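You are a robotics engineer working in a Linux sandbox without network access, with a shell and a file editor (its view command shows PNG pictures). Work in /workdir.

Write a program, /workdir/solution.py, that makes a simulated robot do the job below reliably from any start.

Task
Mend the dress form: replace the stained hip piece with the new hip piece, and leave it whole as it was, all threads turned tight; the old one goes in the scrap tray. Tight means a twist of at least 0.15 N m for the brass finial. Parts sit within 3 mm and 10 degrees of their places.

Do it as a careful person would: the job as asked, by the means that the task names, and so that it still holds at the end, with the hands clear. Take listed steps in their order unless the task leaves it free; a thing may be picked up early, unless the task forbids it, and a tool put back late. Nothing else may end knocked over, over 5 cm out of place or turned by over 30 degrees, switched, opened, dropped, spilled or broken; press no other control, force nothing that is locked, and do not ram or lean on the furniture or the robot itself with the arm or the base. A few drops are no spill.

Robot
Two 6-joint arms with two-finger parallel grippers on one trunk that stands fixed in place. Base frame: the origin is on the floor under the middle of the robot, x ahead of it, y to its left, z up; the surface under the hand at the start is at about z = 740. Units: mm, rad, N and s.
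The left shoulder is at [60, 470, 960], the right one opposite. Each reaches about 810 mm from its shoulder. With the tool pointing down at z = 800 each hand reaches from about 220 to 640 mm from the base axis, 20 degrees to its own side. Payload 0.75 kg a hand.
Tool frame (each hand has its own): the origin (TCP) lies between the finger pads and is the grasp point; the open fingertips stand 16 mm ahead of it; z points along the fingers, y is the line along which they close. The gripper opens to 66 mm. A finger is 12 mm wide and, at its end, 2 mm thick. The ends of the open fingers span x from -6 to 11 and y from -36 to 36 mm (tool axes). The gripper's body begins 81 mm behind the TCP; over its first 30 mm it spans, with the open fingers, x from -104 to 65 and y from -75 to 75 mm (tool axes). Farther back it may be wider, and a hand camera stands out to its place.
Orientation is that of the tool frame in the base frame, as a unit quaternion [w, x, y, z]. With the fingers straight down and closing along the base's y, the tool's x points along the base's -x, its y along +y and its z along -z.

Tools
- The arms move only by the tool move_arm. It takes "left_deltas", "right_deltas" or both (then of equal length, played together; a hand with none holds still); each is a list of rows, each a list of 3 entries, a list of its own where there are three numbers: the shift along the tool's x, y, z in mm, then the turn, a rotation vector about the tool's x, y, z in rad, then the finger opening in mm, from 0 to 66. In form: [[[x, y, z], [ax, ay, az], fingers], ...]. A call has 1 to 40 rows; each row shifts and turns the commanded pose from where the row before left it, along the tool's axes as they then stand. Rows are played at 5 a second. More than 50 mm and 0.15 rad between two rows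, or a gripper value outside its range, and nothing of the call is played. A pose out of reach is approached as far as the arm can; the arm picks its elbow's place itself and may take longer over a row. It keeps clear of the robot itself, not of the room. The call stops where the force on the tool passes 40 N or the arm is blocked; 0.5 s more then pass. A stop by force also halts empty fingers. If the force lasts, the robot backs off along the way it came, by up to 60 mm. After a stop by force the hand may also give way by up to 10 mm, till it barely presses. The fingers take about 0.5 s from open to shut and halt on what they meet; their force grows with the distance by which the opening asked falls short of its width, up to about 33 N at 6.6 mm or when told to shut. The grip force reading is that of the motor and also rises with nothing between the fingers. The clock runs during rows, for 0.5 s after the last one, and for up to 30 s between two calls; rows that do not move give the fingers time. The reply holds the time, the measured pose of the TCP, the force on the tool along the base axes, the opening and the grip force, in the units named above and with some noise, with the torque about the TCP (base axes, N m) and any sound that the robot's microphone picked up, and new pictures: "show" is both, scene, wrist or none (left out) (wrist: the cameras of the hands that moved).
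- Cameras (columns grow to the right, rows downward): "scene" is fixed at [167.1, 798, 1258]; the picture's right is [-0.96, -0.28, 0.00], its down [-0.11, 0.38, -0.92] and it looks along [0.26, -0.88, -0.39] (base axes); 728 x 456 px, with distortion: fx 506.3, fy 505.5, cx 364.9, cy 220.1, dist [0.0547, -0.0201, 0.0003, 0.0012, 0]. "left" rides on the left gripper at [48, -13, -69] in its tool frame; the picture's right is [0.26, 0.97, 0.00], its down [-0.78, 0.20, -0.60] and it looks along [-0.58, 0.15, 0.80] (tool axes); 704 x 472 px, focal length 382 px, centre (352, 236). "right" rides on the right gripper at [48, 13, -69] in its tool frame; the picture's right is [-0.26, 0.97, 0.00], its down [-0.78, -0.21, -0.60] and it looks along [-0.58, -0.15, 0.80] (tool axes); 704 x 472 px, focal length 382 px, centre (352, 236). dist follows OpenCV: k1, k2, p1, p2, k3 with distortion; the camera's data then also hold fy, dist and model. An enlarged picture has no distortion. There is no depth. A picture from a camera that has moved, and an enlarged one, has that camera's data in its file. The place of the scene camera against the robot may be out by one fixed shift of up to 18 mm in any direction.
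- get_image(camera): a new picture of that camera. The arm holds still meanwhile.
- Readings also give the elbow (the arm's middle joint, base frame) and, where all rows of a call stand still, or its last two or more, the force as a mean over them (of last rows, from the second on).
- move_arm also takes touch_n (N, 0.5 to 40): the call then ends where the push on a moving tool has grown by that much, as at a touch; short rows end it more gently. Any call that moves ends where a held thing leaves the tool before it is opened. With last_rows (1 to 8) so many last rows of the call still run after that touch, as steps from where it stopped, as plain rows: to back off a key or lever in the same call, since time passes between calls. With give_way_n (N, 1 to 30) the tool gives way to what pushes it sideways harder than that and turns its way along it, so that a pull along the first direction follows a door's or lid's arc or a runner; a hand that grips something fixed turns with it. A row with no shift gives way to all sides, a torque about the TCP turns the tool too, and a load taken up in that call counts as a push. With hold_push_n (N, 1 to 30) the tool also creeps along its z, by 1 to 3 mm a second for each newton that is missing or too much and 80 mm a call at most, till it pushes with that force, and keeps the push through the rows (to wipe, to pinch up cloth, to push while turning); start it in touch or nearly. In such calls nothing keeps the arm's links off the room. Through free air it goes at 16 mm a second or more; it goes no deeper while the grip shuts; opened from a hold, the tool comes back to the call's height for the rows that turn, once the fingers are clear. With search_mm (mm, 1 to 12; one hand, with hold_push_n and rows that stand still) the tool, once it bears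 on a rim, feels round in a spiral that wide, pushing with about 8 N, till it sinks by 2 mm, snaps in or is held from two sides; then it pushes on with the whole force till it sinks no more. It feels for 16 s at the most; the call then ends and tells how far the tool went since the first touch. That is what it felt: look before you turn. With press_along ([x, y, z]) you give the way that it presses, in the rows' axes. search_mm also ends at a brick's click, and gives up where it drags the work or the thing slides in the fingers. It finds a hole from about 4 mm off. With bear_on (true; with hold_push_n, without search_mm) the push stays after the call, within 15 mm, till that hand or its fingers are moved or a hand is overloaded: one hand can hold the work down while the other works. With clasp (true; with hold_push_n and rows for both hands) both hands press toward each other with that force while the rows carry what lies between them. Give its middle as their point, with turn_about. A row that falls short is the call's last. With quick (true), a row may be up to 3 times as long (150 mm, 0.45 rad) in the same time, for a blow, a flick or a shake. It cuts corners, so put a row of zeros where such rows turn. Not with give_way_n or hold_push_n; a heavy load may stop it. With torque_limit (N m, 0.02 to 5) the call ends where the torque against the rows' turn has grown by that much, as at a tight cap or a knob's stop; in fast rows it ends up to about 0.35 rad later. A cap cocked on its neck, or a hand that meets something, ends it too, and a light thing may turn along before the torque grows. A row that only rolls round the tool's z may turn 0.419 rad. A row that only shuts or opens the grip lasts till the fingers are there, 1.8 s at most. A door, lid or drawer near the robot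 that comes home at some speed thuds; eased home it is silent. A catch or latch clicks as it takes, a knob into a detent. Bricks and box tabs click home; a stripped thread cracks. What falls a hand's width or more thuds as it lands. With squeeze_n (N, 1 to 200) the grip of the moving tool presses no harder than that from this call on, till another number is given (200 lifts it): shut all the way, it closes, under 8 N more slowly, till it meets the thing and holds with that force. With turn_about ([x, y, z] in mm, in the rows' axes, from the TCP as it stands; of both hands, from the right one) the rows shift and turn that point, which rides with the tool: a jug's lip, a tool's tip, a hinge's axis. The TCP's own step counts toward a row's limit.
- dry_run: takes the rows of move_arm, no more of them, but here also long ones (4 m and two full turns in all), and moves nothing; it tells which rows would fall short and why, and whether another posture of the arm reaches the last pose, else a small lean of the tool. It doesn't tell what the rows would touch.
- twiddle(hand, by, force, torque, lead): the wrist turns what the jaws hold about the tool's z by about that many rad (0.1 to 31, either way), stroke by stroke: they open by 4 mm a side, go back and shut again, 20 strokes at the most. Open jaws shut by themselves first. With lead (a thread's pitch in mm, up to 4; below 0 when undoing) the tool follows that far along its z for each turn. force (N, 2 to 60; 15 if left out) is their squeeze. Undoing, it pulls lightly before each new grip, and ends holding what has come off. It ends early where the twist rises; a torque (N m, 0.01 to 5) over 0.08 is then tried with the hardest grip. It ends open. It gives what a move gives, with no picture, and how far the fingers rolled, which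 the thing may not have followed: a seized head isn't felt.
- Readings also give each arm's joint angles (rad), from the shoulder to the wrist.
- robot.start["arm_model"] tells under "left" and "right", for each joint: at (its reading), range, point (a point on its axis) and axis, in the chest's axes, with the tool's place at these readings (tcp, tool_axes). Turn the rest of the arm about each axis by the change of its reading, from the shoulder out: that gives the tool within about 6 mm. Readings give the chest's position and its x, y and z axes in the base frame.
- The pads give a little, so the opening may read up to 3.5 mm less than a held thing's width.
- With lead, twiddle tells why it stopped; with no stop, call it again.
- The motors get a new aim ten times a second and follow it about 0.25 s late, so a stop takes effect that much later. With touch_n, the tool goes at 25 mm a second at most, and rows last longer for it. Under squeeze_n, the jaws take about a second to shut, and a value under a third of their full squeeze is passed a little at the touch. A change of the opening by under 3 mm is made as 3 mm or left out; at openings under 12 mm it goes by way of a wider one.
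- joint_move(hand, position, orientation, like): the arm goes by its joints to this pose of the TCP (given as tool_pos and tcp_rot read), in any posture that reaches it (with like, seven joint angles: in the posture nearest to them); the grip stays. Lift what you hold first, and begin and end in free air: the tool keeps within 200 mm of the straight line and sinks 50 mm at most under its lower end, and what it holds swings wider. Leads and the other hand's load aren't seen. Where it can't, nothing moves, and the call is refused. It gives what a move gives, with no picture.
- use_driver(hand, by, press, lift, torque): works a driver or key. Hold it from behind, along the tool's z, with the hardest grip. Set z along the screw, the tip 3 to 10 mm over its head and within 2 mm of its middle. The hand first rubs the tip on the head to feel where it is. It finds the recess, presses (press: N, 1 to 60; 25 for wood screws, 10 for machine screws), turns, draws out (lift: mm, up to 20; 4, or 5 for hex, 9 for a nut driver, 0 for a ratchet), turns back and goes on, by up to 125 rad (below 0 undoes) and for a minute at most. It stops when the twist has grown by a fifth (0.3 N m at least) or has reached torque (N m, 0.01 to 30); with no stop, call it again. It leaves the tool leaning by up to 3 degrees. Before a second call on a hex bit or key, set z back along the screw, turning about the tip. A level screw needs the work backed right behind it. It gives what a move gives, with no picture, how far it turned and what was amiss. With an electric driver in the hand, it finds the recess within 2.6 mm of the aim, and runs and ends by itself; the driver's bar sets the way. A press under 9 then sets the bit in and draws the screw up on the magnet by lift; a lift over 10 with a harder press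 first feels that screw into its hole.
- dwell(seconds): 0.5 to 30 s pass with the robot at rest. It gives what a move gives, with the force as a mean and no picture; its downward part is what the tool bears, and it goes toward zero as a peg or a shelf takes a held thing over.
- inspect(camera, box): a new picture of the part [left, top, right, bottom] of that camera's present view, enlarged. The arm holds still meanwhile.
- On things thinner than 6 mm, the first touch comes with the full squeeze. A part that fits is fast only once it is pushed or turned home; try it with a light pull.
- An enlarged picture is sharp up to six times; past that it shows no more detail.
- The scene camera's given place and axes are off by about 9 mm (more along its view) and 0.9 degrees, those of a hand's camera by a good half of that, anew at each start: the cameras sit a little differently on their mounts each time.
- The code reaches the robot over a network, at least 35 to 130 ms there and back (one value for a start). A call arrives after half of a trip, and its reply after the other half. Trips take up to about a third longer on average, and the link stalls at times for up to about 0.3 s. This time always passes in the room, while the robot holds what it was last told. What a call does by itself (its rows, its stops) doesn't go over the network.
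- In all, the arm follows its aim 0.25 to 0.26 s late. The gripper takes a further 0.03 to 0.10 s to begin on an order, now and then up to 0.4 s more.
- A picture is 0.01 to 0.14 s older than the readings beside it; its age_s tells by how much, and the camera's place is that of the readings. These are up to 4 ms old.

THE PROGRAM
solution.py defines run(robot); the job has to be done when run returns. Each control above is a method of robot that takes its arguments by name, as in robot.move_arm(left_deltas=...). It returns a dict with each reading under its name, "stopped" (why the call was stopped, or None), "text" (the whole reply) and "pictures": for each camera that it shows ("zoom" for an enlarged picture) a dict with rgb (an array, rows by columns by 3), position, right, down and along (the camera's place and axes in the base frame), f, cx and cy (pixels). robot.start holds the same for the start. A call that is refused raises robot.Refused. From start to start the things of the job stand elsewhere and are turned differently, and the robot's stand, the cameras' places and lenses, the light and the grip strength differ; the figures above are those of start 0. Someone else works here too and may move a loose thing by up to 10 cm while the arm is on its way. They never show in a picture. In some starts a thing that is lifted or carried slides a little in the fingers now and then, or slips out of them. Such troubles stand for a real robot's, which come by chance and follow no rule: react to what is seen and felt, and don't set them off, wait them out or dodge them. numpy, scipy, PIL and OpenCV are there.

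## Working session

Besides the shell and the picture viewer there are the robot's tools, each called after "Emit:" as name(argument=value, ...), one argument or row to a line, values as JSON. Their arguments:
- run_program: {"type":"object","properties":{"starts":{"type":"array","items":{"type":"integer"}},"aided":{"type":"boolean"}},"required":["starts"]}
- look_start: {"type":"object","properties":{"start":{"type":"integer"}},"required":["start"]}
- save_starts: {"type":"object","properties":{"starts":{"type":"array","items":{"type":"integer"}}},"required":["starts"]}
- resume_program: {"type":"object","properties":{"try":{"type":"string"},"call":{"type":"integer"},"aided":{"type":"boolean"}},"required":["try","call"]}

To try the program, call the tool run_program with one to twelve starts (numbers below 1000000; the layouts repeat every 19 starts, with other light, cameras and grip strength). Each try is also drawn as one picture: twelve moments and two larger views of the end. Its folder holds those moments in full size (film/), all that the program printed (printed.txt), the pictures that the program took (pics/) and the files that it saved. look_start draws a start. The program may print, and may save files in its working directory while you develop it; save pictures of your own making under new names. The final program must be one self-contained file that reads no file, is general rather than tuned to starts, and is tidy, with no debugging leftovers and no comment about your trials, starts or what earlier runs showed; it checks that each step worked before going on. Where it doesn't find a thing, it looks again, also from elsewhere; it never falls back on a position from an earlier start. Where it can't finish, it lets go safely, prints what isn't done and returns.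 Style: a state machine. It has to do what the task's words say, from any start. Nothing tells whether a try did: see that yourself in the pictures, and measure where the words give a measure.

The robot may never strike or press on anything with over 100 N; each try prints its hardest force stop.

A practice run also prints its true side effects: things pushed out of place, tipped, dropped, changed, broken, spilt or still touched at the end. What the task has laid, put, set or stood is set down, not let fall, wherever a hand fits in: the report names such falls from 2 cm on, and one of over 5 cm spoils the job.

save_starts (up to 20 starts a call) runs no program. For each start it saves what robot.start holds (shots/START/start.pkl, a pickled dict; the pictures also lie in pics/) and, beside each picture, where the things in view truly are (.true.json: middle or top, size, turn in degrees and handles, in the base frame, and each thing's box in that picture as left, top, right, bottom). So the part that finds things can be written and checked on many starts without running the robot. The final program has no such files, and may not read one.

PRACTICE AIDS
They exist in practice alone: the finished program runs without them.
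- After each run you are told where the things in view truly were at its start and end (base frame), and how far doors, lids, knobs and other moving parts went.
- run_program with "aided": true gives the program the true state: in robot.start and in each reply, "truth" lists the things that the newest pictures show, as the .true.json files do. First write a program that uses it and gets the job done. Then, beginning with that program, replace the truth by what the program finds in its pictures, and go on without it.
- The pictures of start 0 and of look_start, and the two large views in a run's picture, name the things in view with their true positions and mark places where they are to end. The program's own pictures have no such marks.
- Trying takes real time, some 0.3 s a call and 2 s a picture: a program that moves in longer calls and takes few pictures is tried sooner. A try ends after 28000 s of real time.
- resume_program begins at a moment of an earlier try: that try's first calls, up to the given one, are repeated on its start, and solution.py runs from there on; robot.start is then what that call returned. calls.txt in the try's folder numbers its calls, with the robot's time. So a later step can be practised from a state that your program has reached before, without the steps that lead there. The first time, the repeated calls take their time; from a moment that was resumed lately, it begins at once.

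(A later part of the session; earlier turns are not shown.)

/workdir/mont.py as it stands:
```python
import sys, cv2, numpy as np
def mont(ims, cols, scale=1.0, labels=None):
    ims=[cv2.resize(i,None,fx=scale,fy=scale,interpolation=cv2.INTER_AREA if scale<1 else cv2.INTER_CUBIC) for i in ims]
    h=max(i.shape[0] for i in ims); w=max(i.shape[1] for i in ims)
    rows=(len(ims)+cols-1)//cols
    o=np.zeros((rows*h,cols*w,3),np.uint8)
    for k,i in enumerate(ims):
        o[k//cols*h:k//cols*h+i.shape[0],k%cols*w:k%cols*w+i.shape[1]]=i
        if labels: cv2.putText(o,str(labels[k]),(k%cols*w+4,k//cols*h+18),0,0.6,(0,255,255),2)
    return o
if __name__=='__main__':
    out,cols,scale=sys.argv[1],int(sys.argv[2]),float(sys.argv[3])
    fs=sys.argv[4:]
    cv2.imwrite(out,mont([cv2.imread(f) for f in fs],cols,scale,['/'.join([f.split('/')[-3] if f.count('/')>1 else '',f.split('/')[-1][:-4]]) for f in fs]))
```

Emit:
run_program(
  starts=[41,42,43,44,45,46,47,48,49,50],
)

```text
start 41: the program ran to its end; ended at 1298 s after 680 calls; force stops 0; side effects: none; picture: runs/038_start41/film.png
truly, at the start (base frame, mm): dress form stand middle [428.0, -58.0, 851.0], turned -35.0 degrees; new hip piece middle [502.0, 256.0, 783.0], turned -180.0 degrees; bust piece middle [427.0, -60.0, 894.0], turned -35.0 degrees; oak neck ring middle [428.0, -58.0, 943.0], turned -35.0 degrees; brass finial middle [428.0, -58.0, 964.0], turned -35.0 degrees; stained hip piece middle [428.0, -58.0, 819.0], turned -35.0 degrees; form scrap top [393.0, -287.0, 744.0], turned -125.0 degrees; scrap tray middle [393.0, -287.0, 757.0], turned -125.0 degrees; spare part board middle [443.0, 245.0, 746.0], turned -71.0 degrees
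truly, at the end (base frame, mm): dress form stand middle [428.0, -59.0, 851.0], turned -36.0 degrees; new hip piece middle [428.0, -59.0, 819.0], turned 145.0 degrees; bust piece middle [427.0, -61.0, 894.0], turned -35.0 degrees; oak neck ring middle [429.0, -58.0, 943.0], turned 145.0 degrees; brass finial middle [428.0, -59.0, 964.0], turned 49.0 degrees; stained hip piece middle [393.0, -288.0, 775.0], turned -35.0 degrees; form scrap top [394.0, -287.0, 744.0], turned -125.0 degrees; scrap tray middle [394.0, -287.0, 757.0], turned -125.0 degrees
The finial is tightened to 0.23 N m.
The dress form is mended and the stained hip piece is in the scrap tray.

start 42: the program ran to its end; ended at 1279 s after 600 calls; force stops 0; side effects: none; picture: runs/038_start42/film.png
truly, at the start (base frame, mm): dress form stand middle [379.0, 38.0, 851.0], turned -90.0 degrees; new hip piece middle [372.0, 314.0, 783.0], turned -94.0 degrees; bust piece middle [377.0, 38.0, 894.0], turned -90.0 degrees; oak neck ring middle [379.0, 38.0, 943.0], turned -90.0 degrees; brass finial middle [379.0, 38.0, 964.0], turned -90.0 degrees; stained hip piece middle [379.0, 38.0, 819.0], turned -90.0 degrees; form scrap top [418.0, -364.0, 744.0], turned -109.0 degrees; spare part board middle [392.0, 321.0, 746.0], turned -97.0 degrees
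truly, at the end (base frame, mm): dress form stand middle [381.0, 40.0, 851.0], turned -90.0 degrees; new hip piece middle [380.0, 40.0, 819.0], turned -89.0 degrees; bust piece middle [379.0, 40.0, 894.0], turned -91.0 degrees; oak neck ring middle [380.0, 40.0, 943.0], turned -95.0 degrees; brass finial middle [381.0, 40.0, 964.0], turned 161.0 degrees; stained hip piece middle [422.0, -362.0, 775.0], turned 162.0 degrees; form scrap top [422.0, -364.0, 744.0], turned -109.0 degrees; scrap tray middle [422.0, -364.0, 757.0], turned -109.0 degrees; spare part board middle [392.0, 321.0, 746.0], turned -97.0 degrees
PUT: the neck ring is not where it was
The finial is tightened to 0.23 N m.
The dress form is mended and the stained hip piece is in the scrap tray.

start 43: the program ran to its end; ended at 848 s after 344 calls; force stops 0; side effects: none; picture: runs/038_start43/film.png
truly, at the start (base frame, mm): dress form stand middle [395.0, 8.0, 851.0], turned -141.0 degrees; new hip piece middle [337.0, 273.0, 777.0], turned -130.0 degrees; bust piece middle [394.0, 10.0, 894.0], turned -141.0 degrees; oak neck ring middle [395.0, 8.0, 943.0], turned -141.0 degrees; brass finial middle [395.0, 8.0, 964.0], turned -141.0 degrees; stained hip piece middle [395.0, 8.0, 819.0], turned -141.0 degrees; form scrap top [406.0, -232.0, 744.0], turned -89.0 degrees; spare part board middle [354.0, 375.0, 746.0], turned -97.0 degrees; scrap tray middle [406.0, -232.0, 757.0], turned -89.0 degrees
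truly, at the end (base frame, mm): 
PUT: the right arm stopped in row 9 (right hand): the held thing left the tool; the commanded pose is now the measured one
TAKE: no hand can take the neck ring where it has to go
TAKE: no hand can take the neck ring where it has to go
TAKE: no hand can take the neck ring where it has to go
TAKE: no hand can take the neck ring where it has to go
TAKE: no hand can take the neck ring where it has to go
TAKE: no hand can take the neck ring where it has to go
TAKE: no hand can take the neck ring where it has to go
TAKE: no hand can take the neck ring where it has to go
TAKE: no hand can take the neck ring where it has to go
TAKE: no hand can take the neck ring where it has to go
TAKE: no hand can take the neck ring where it has to go
TAKE: no hand can take the neck ring where it has to go
TAKE: no hand can take the neck ring where it has to go
Not done: the neck ring is not on the form; the finial is not on the form; the finial has not been tightened

start 44: the program ran to its end; ended at 1199 s after 562 calls; force stops 0; side effects: none; picture: runs/038_start44/film.png
truly, at the start (base frame, mm): dress form stand middle [292.0, 72.0, 851.0], turned -96.0 degrees; new hip piece middle [350.0, 273.0, 783.0], turned 51.0 degrees; bust piece middle [290.0, 72.0, 894.0], turned -96.0 degrees; oak neck ring middle [292.0, 72.0, 943.0], turned -96.0 degrees; brass finial middle [292.0, 72.0, 964.0], turned -96.0 degrees; stained hip piece middle [292.0, 72.0, 819.0], turned -96.0 degrees; form scrap top [414.0, -304.0, 744.0], turned -52.0 degrees; spare part board middle [384.0, 303.0, 746.0], turned -85.0 degrees; scrap tray middle [414.0, -304.0, 757.0], turned -52.0 degrees
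truly, at the end (base frame, mm): dress form stand middle [293.0, 73.0, 851.0], turned -96.0 degrees; new hip piece middle [293.0, 72.0, 819.0], turned 83.0 degrees; bust piece middle [290.0, 73.0, 894.0], turned -97.0 degrees; oak neck ring middle [294.0, 73.0, 943.0], turned -127.0 degrees; brass finial middle [293.0, 73.0, 964.0], turned -160.0 degrees; stained hip piece middle [413.0, -306.0, 775.0], turned 127.0 degrees; spare part board middle [384.0, 303.0, 746.0], turned -85.0 degrees; scrap tray middle [414.0, -304.0, 757.0], turned -52.0 degrees
The finial is tightened to 0.22 N m.
The dress form is mended and the stained hip piece is in the scrap tray.

start 45: the program ran to its end; ended at 1428 s after 631 calls; force stops 0; side effects: none; picture: runs/038_start45/film.png
truly, at the start (base frame, mm): dress form stand middle [406.0, -79.0, 851.0], turned -112.0 degrees; new hip piece middle [370.0, 302.0, 776.0], turned 155.0 degrees; bust piece middle [404.0, -79.0, 894.0], turned -112.0 degrees; oak neck ring middle [406.0, -79.0, 943.0], turned -112.0 degrees; brass finial middle [406.0, -79.0, 964.0], turned -112.0 degrees; stained hip piece middle [406.0, -79.0, 819.0], turned -112.0 degrees; form scrap top [372.0, -385.0, 744.0], turned -70.0 degrees; spare part board middle [333.0, 205.0, 746.0], turned -107.0 degrees; scrap tray middle [372.0, -385.0, 757.0], turned -70.0 degrees
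truly, at the end (base frame, mm): dress form stand middle [406.0, -80.0, 851.0], turned -112.0 degrees; new hip piece middle [407.0, -80.0, 819.0], turned 67.0 degrees; bust piece middle [405.0, -79.0, 894.0], turned -113.0 degrees; oak neck ring middle [407.0, -80.0, 943.0], turned -75.0 degrees; brass finial middle [406.0, -80.0, 964.0], turned 127.0 degrees; stained hip piece middle [371.0, -386.0, 775.0], turned 110.0 degrees; form scrap top [373.0, -385.0, 744.0], turned -70.0 degrees; scrap tray middle [373.0, -385.0, 757.0], turned -70.0 degrees
PUT: the right arm stopped in row 22 (right hand): the held thing left the tool; the commanded pose is now the measured one
PUT: the right arm stopped in row 13 (right hand): the held thing left the tool; the commanded pose is now the measured one
TAKE: the new hip piece is not where it was
PUT: the right arm stopped in row 8 (right hand): the held thing left the tool; the commanded pose is now the measured one
The finial is tightened to 0.25 N m.
The dress form is mended and the stained hip piece is in the scrap tray.

start 46: the program ran to its end; ended at 1309 s after 710 calls; force stops 0; side effects: none; picture: runs/038_start46/film.png
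truly, at the start (base frame, mm): dress form stand middle [477.0, 82.0, 851.0], turned -91.0 degrees; new hip piece middle [505.0, 249.0, 783.0], turned 137.0 degrees; bust piece middle [475.0, 82.0, 894.0], turned -91.0 degrees; oak neck ring middle [477.0, 82.0, 943.0], turned -91.0 degrees; brass finial middle [477.0, 82.0, 964.0], turned -91.0 degrees; stained hip piece middle [477.0, 82.0, 819.0], turned -91.0 degrees; form scrap top [411.0, -316.0, 744.0], turned -65.0 degrees; spare part board middle [448.0, 311.0, 746.0], turned -94.0 degrees; scrap tray middle [411.0, -316.0, 757.0], turned -65.0 degrees
truly, at the end (base frame, mm): dress form stand middle [478.0, 82.0, 851.0], turned -92.0 degrees; new hip piece middle [477.0, 81.0, 819.0], turned 88.0 degrees; bust piece middle [476.0, 81.0, 894.0], turned -91.0 degrees; oak neck ring middle [479.0, 81.0, 943.0], turned -106.0 degrees; brass finial middle [478.0, 82.0, 964.0], turned 55.0 degrees; stained hip piece middle [409.0, -316.0, 775.0], turned -64.0 degrees; form scrap top [412.0, -316.0, 744.0], turned -65.0 degrees; scrap tray middle [412.0, -316.0, 757.0], turned -65.0 degrees; spare part board middle [448.0, 311.0, 746.0], turned -94.0 degrees
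The finial is tightened to 0.24 N m.
The dress form is mended and the stained hip piece is in the scrap tray.

start 47: the program ran to its end; ended at 1392 s after 641 calls; force stops 3, the hardest at 42 N; side effects: none; picture: runs/038_start47/film.png
truly, at the start (base frame, mm): dress form stand middle [467.0, 97.0, 851.0], turned -46.0 degrees; new hip piece middle [409.0, 313.0, 780.0], turned 47.0 degrees; bust piece middle [465.0, 96.0, 894.0], turned -46.0 degrees; oak neck ring middle [467.0, 97.0, 943.0], turned -46.0 degrees; brass finial middle [467.0, 97.0, 964.0], turned -46.0 degrees; stained hip piece middle [467.0, 97.0, 819.0], turned -46.0 degrees; form scrap top [371.0, -131.0, 744.0], turned -100.0 degrees; scrap tray middle [371.0, -131.0, 757.0], turned -100.0 degrees; spare part board middle [339.0, 386.0, 746.0], turned -77.0 degrees
truly, at the end (base frame, mm): dress form stand middle [468.0, 99.0, 851.0], turned -47.0 degrees; new hip piece middle [469.0, 99.0, 819.0], turned 133.0 degrees; bust piece middle [467.0, 97.0, 894.0], turned -45.0 degrees; oak neck ring middle [469.0, 98.0, 943.0], turned 86.0 degrees; brass finial middle [468.0, 99.0, 964.0], turned 144.0 degrees; stained hip piece middle [408.0, -130.0, 775.0], turned -86.0 degrees; spare part board middle [340.0, 386.0, 746.0], turned -77.0 degrees
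PUT: the left arm stopped in row 7 (left hand): the force on the tool passed its limit at 42 N (the readings are from after the stop); the commanded pose is now the measured one
PUT: the left arm stopped in row 3 (left hand): the force on the tool passed its limit at 42 N (the readings are from after the stop); the commanded pose is now the measured one
PUT: the left arm stopped in row 3 (left hand): the force on the tool passed its limit at 42 N (the readings are from after the stop); the commanded pose is now the measured one
The finial is tightened to 0.23 N m.
The dress form is mended and the stained hip piece is in the scrap tray.

start 48: the program ran to its end; ended at 1231 s after 590 calls; force stops 0; side effects: none; picture: runs/038_start48/film.png
truly, at the start (base frame, mm): dress form stand middle [475.0, 115.0, 851.0], turned -72.0 degrees; new hip piece middle [388.0, 283.0, 783.0], turned 11.0 degrees; bust piece middle [473.0, 115.0, 894.0], turned -72.0 degrees; oak neck ring middle [475.0, 115.0, 943.0], turned -72.0 degrees; brass finial middle [475.0, 115.0, 964.0], turned -72.0 degrees; stained hip piece middle [475.0, 115.0, 819.0], turned -72.0 degrees; form scrap top [414.0, -263.0, 744.0], turned -64.0 degrees; scrap tray middle [414.0, -263.0, 757.0], turned -64.0 degrees; spare part board middle [447.0, 321.0, 746.0], turned -104.0 degrees
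truly, at the end (base frame, mm): dress form stand middle [475.0, 116.0, 851.0], turned -72.0 degrees; new hip piece middle [476.0, 116.0, 819.0], turned -72.0 degrees; bust piece middle [474.0, 115.0, 894.0], turned -72.0 degrees; oak neck ring middle [476.0, 116.0, 943.0], turned -29.0 degrees; brass finial middle [475.0, 116.0, 964.0], turned 39.0 degrees; stained hip piece middle [415.0, -262.0, 775.0], turned -64.0 degrees; form scrap top [415.0, -263.0, 744.0], turned -64.0 degrees; spare part board middle [447.0, 321.0, 746.0], turned -104.0 degrees; scrap tray middle [415.0, -263.0, 757.0], turned -64.0 degrees
The finial is tightened to 0.23 N m.
The dress form is mended and the stained hip piece is in the scrap tray.

start 49: the program ran to its end; ended at 1295 s after 638 calls; force stops 0; side effects: none; picture: runs/038_start49/film.png
truly, at the start (base frame, mm): dress form stand middle [398.0, 25.0, 851.0], turned -131.0 degrees; new hip piece middle [469.0, 287.0, 778.0], turned 22.0 degrees; bust piece middle [397.0, 26.0, 894.0], turned -131.0 degrees; oak neck ring middle [398.0, 25.0, 943.0], turned -131.0 degrees; brass finial middle [398.0, 25.0, 964.0], turned -131.0 degrees; stained hip piece middle [398.0, 25.0, 819.0], turned -131.0 degrees; form scrap top [444.0, -201.0, 744.0], turned -64.0 degrees; scrap tray middle [444.0, -201.0, 757.0], turned -64.0 degrees
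truly, at the end (base frame, mm): dress form stand middle [399.0, 25.0, 851.0], turned -132.0 degrees; new hip piece middle [399.0, 25.0, 819.0], turned -133.0 degrees; bust piece middle [397.0, 26.0, 894.0], turned -132.0 degrees; oak neck ring middle [398.0, 25.0, 943.0], turned -164.0 degrees; brass finial middle [399.0, 25.0, 964.0], turned 154.0 degrees; stained hip piece middle [442.0, -200.0, 775.0], turned -154.0 degrees; form scrap top [444.0, -201.0, 744.0], turned -64.0 degrees; spare part board middle [411.0, 393.0, 746.0], turned -107.0 degrees
The finial is tightened to 0.26 N m.
The dress form is mended and the stained hip piece is in the scrap tray.

start 50: the program ran to its end; ended at 1324 s after 602 calls; force stops 0; side effects: none; picture: runs/038_start50/film.png
truly, at the start (base frame, mm): dress form stand middle [294.0, 181.0, 851.0], turned -86.0 degrees; new hip piece middle [355.0, 376.0, 783.0], turned 111.0 degrees; bust piece middle [292.0, 181.0, 894.0], turned -86.0 degrees; oak neck ring middle [294.0, 181.0, 943.0], turned -86.0 degrees; brass finial middle [294.0, 181.0, 964.0], turned -86.0 degrees; stained hip piece middle [294.0, 181.0, 819.0], turned -86.0 degrees; form scrap top [310.0, -179.0, 744.0], turned -127.0 degrees; spare part board middle [373.0, 439.0, 746.0], turned -108.0 degrees
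truly, at the end (base frame, mm): dress form stand middle [295.0, 183.0, 851.0], turned -86.0 degrees; new hip piece middle [295.0, 183.0, 819.0], turned 94.0 degrees; bust piece middle [293.0, 183.0, 894.0], turned -85.0 degrees; oak neck ring middle [295.0, 183.0, 943.0], turned -177.0 degrees; brass finial middle [295.0, 183.0, 964.0], turned -34.0 degrees; stained hip piece middle [323.0, -191.0, 775.0], turned -52.0 degrees; form scrap top [310.0, -178.0, 744.0], turned -127.0 degrees; spare part board middle [373.0, 439.0, 746.0], turned -108.0 degrees
PUT: the scrap tray is not where it was
PUT: the scrap tray has moved
PUT: the bust piece is not where it was
The finial is tightened to 0.23 N m.
The dress form is mended and the stained hip piece is in the scrap tray.
```

```bash
cd /workdir; cat > dev/rng.sh <<'E'
#!/bin/bash
# rng.sh RUN_startN a b : picture files a..b
ls /workdir/runs/$1/pics/*.png | awk -F/ -v a=$2 -v b=$3 '{split($NF,x,"_"); if(x[1]+0>=a && x[1]+0<=b) print}'
E
chmod +x dev/rng.sh; for s in 42 43 45 47 50; do echo -- $s; ls runs/038_start$s/pics | grep png | grep -v zoom | awk -F_ '$1>50' | sed 's/.png//' | tr '\n' ' '; echo; done; python3 mont.py v/a.jpg 4 0.55 $(ls runs/038_start43/pics/*.png | tail -12)
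```

```text
-- 42
225_right 226_right 227_right 228_right 229_right 232_right 265_left 294_right 297_right 312_right 329_left 331_left 350_left 369_left 372_left 391_left 408_right 412_right 428_right 432_right 636_right 639_right 641_right 646_left 648_left 
-- 43
237_right 238_right 239_right 240_right 241_right 244_right 277_left 325_left 327_left 346_left 363_left 365_left 383_left 
-- 45
176_right 177_right 178_right 179_right 181_right 183_right 199_left 201_left 202_left 203_left 204_left 206_left 246_left 282_left 283_left 285_left 286_left 287_left 289_left 322_right 324_right 344_right 360_right 362_right 378_right 397_left 398_left 399_left 400_left 401_left 403_left 420_left 422_left 439_left 459_left 461_left 472_left 475_left 673_left 677_right 679_right 681_right 683_right 
-- 47
051_right 052_right 053_right 057_left 059_left 061_left 062_left 064_left 065_left 068_right 069_right 070_right 072_right 073_right 274_left 275_left 277_left 278_left 279_left 281_left 314_right 343_right 345_right 365_right 380_right 383_right 398_right 415_right 417_right 429_right 445_right 447_right 463_right 466_right 680_right 684_right 686_right 689_left 691_left 
-- 50
237_left 243_left 244_left 245_left 246_left 247_left 249_left 255_left 260_left 288_right 290_right 310_right 330_left 334_left 347_left 350_left 380_left 398_right 400_right 412_right 431_right 433_right 452_right 455_right 641_right 644_right 646_right 649_left 651_left 
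```

View /workdir/v/a.jpg

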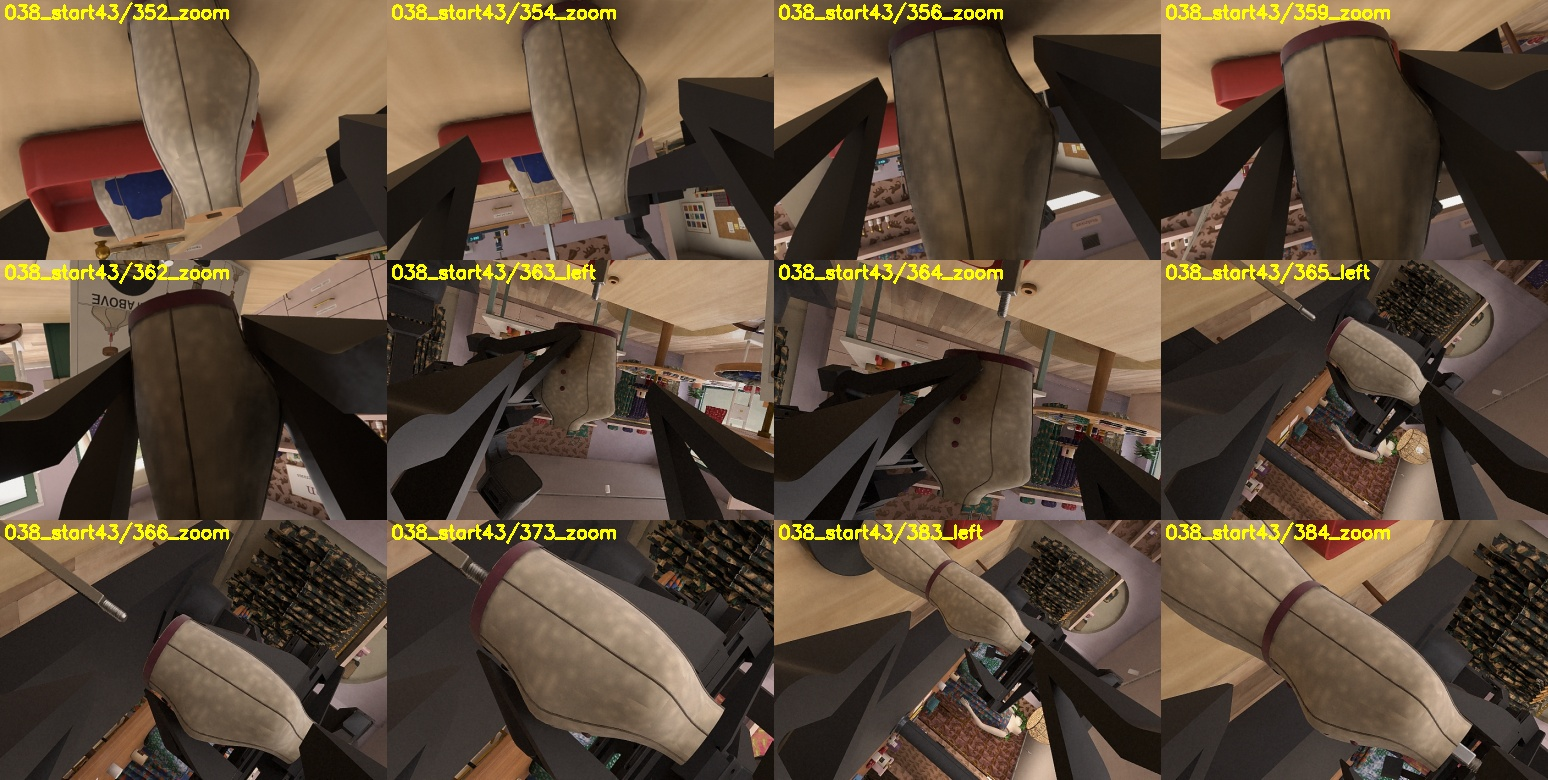

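```bash
cd /workdir && python3 mont.py v/a.jpg 4 0.55 $(dev/rng.sh 038_start43 228 246) runs/038_start43/film/11_*.png;  python3 mont.py v/b.jpg 6 0.36 $(dev/rng.sh 038_start47 250 316); awk '$2>560 && $2<700' runs/038_start47/calls.txt | tr '\n' ';' | sed 's/ s move_arm//g' | cut -c1-1500
```

```text
200 560.1;201 563.3;202 563.3 s inspect;203 572.1;204 572.1 s inspect;205 574.7;206 575.9;207 577.0;208 578.8;209 578.9 s inspect;210 582.0;211 586.0;212 586.0 s inspect;213 588.4;214 589.5;215 589.6 s inspect;216 598.6;217 605.5;218 605.6 s inspect;219 608.2;220 609.3;221 610.4;222 610.4 s inspect;223 612.7;224 614.6;225 616.2;226 617.7;227 619.1;228 620.6;229 622.1;230 623.5;231 625.0;232 626.6;233 628.5;234 629.3;235 630.6;236 632.8;237 635.2;238 639.5;239 645.9;240 649.1;241 652.8;242 652.8 s inspect;243 656.8;244 656.9 s inspect;245 665.3;246 665.3 s inspect;247 668.4;248 668.4 s inspect;249 669.6;250 671.0;251 677.5;252 677.6 s inspect;253 686.3;254 688.6;255 688.7 s inspect;256 691.1;257 693.0;258 694.6;259 696.5;260 697.2;261 698.4;
```

View /workdir/v/a.jpg

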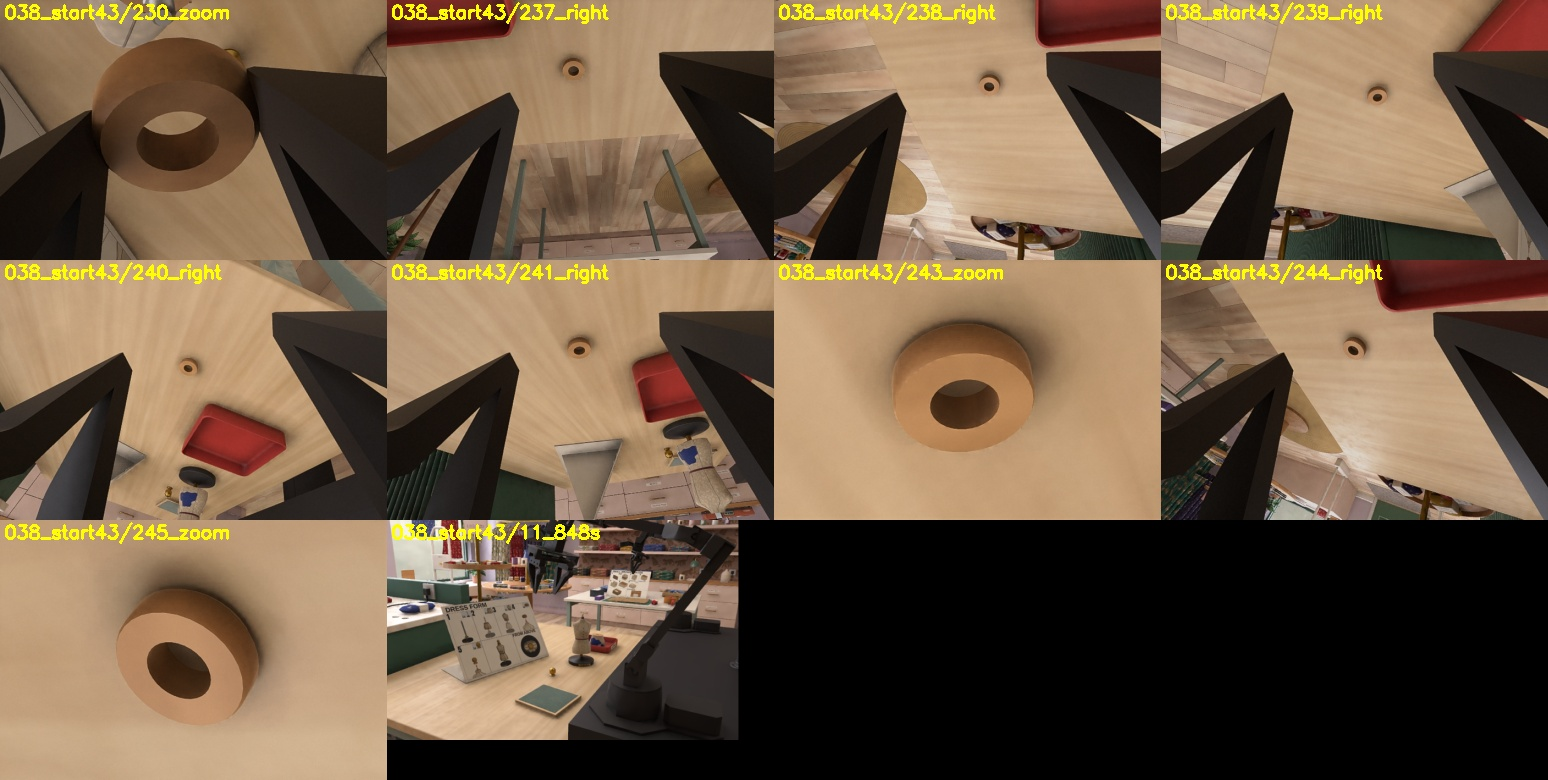

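View /workdir/v/b.jpg

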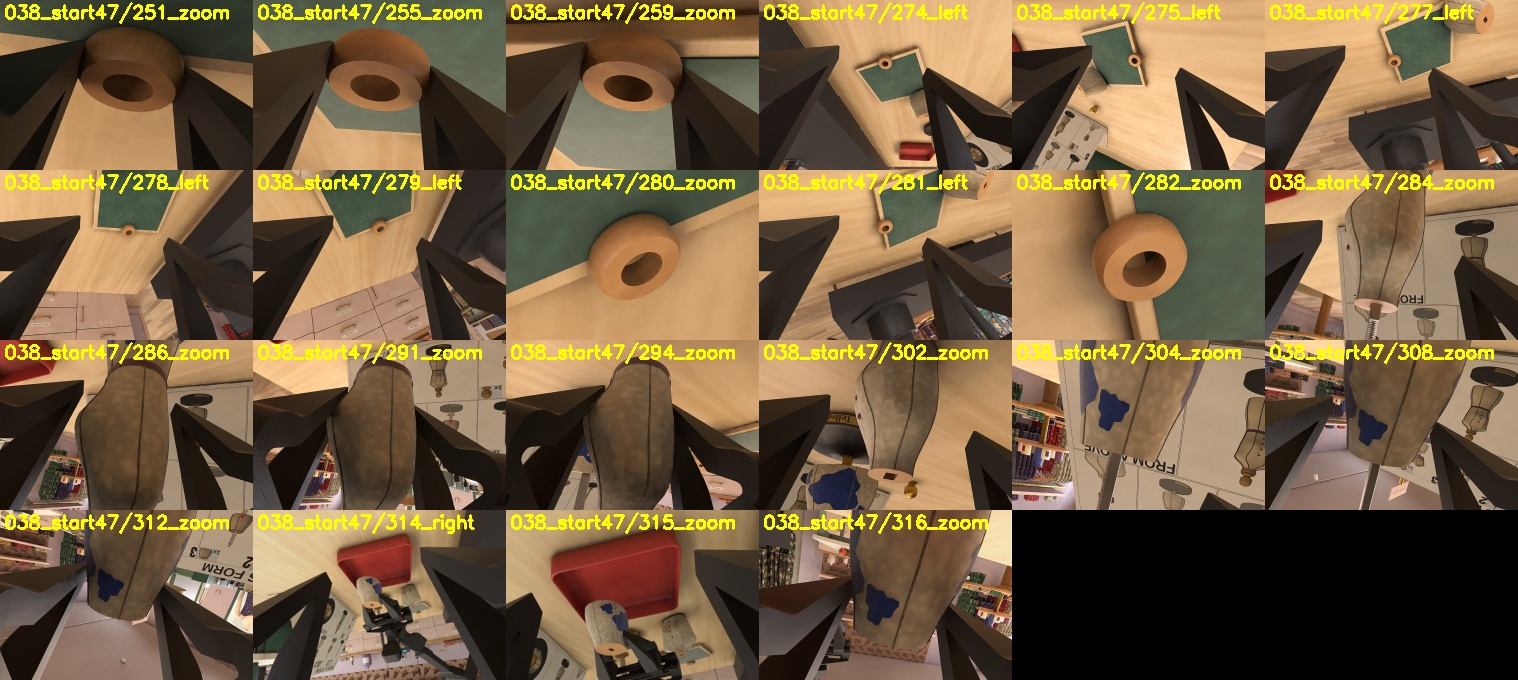

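```bash
cd /workdir; ls; ls runs | tail -15; wc -l src/*.py
```

```text
dev
mont.py
pics
runs
shots
snap
solution.py
src
start0
v
037_start36
037_start37
037_start38
037_start39
037_start40
038_start41
038_start42
038_start43
038_start44
038_start45
038_start46
038_start47
038_start48
038_start49
038_start50
   267 src/a_head.py
   288 src/b_shapes.py
   191 src/c_calib.py
   180 src/d_fit.py
   140 src/e_plan.py
   207 src/f_arm.py
   401 src/g_scene.py
   184 src/h_reach.py
   465 src/i_hands.py
   161 src/j_job.py
  2484 total
```

```bash
cd /workdir; cat runs/038_start43/printed.txt; echo ------; cat runs/038_start47/printed.txt
```

```text
PUT: the right arm stopped in row 9 (right hand): the held thing left the tool; the commanded pose is now the measured one
TAKE: no hand can take the neck ring where it has to go
TAKE: no hand can take the neck ring where it has to go
TAKE: no hand can take the neck ring where it has to go
TAKE: no hand can take the neck ring where it has to go
TAKE: no hand can take the neck ring where it has to go
TAKE: no hand can take the neck ring where it has to go
TAKE: no hand can take the neck ring where it has to go
TAKE: no hand can take the neck ring where it has to go
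TAKE: no hand can take the neck ring where it has to go
TAKE: no hand can take the neck ring where it has to go
TAKE: no hand can take the neck ring where it has to go
TAKE: no hand can take the neck ring where it has to go
TAKE: no hand can take the neck ring where it has to go
Not done: the neck ring is not on the form; the finial is not on the form; the finial has not been tightened
------
PUT: the left arm stopped in row 7 (left hand): the force on the tool passed its limit at 42 N (the readings are from after the stop); the commanded pose is now the measured one
PUT: the left arm stopped in row 3 (left hand): the force on the tool passed its limit at 42 N (the readings are from after the stop); the commanded pose is now the measured one
PUT: the left arm stopped in row 3 (left hand): the force on the tool passed its limit at 42 N (the readings are from after the stop); the commanded pose is now the measured one
The finial is tightened to 0.23 N m.
The dress form is mended and the stained hip piece is in the scrap tray.
```

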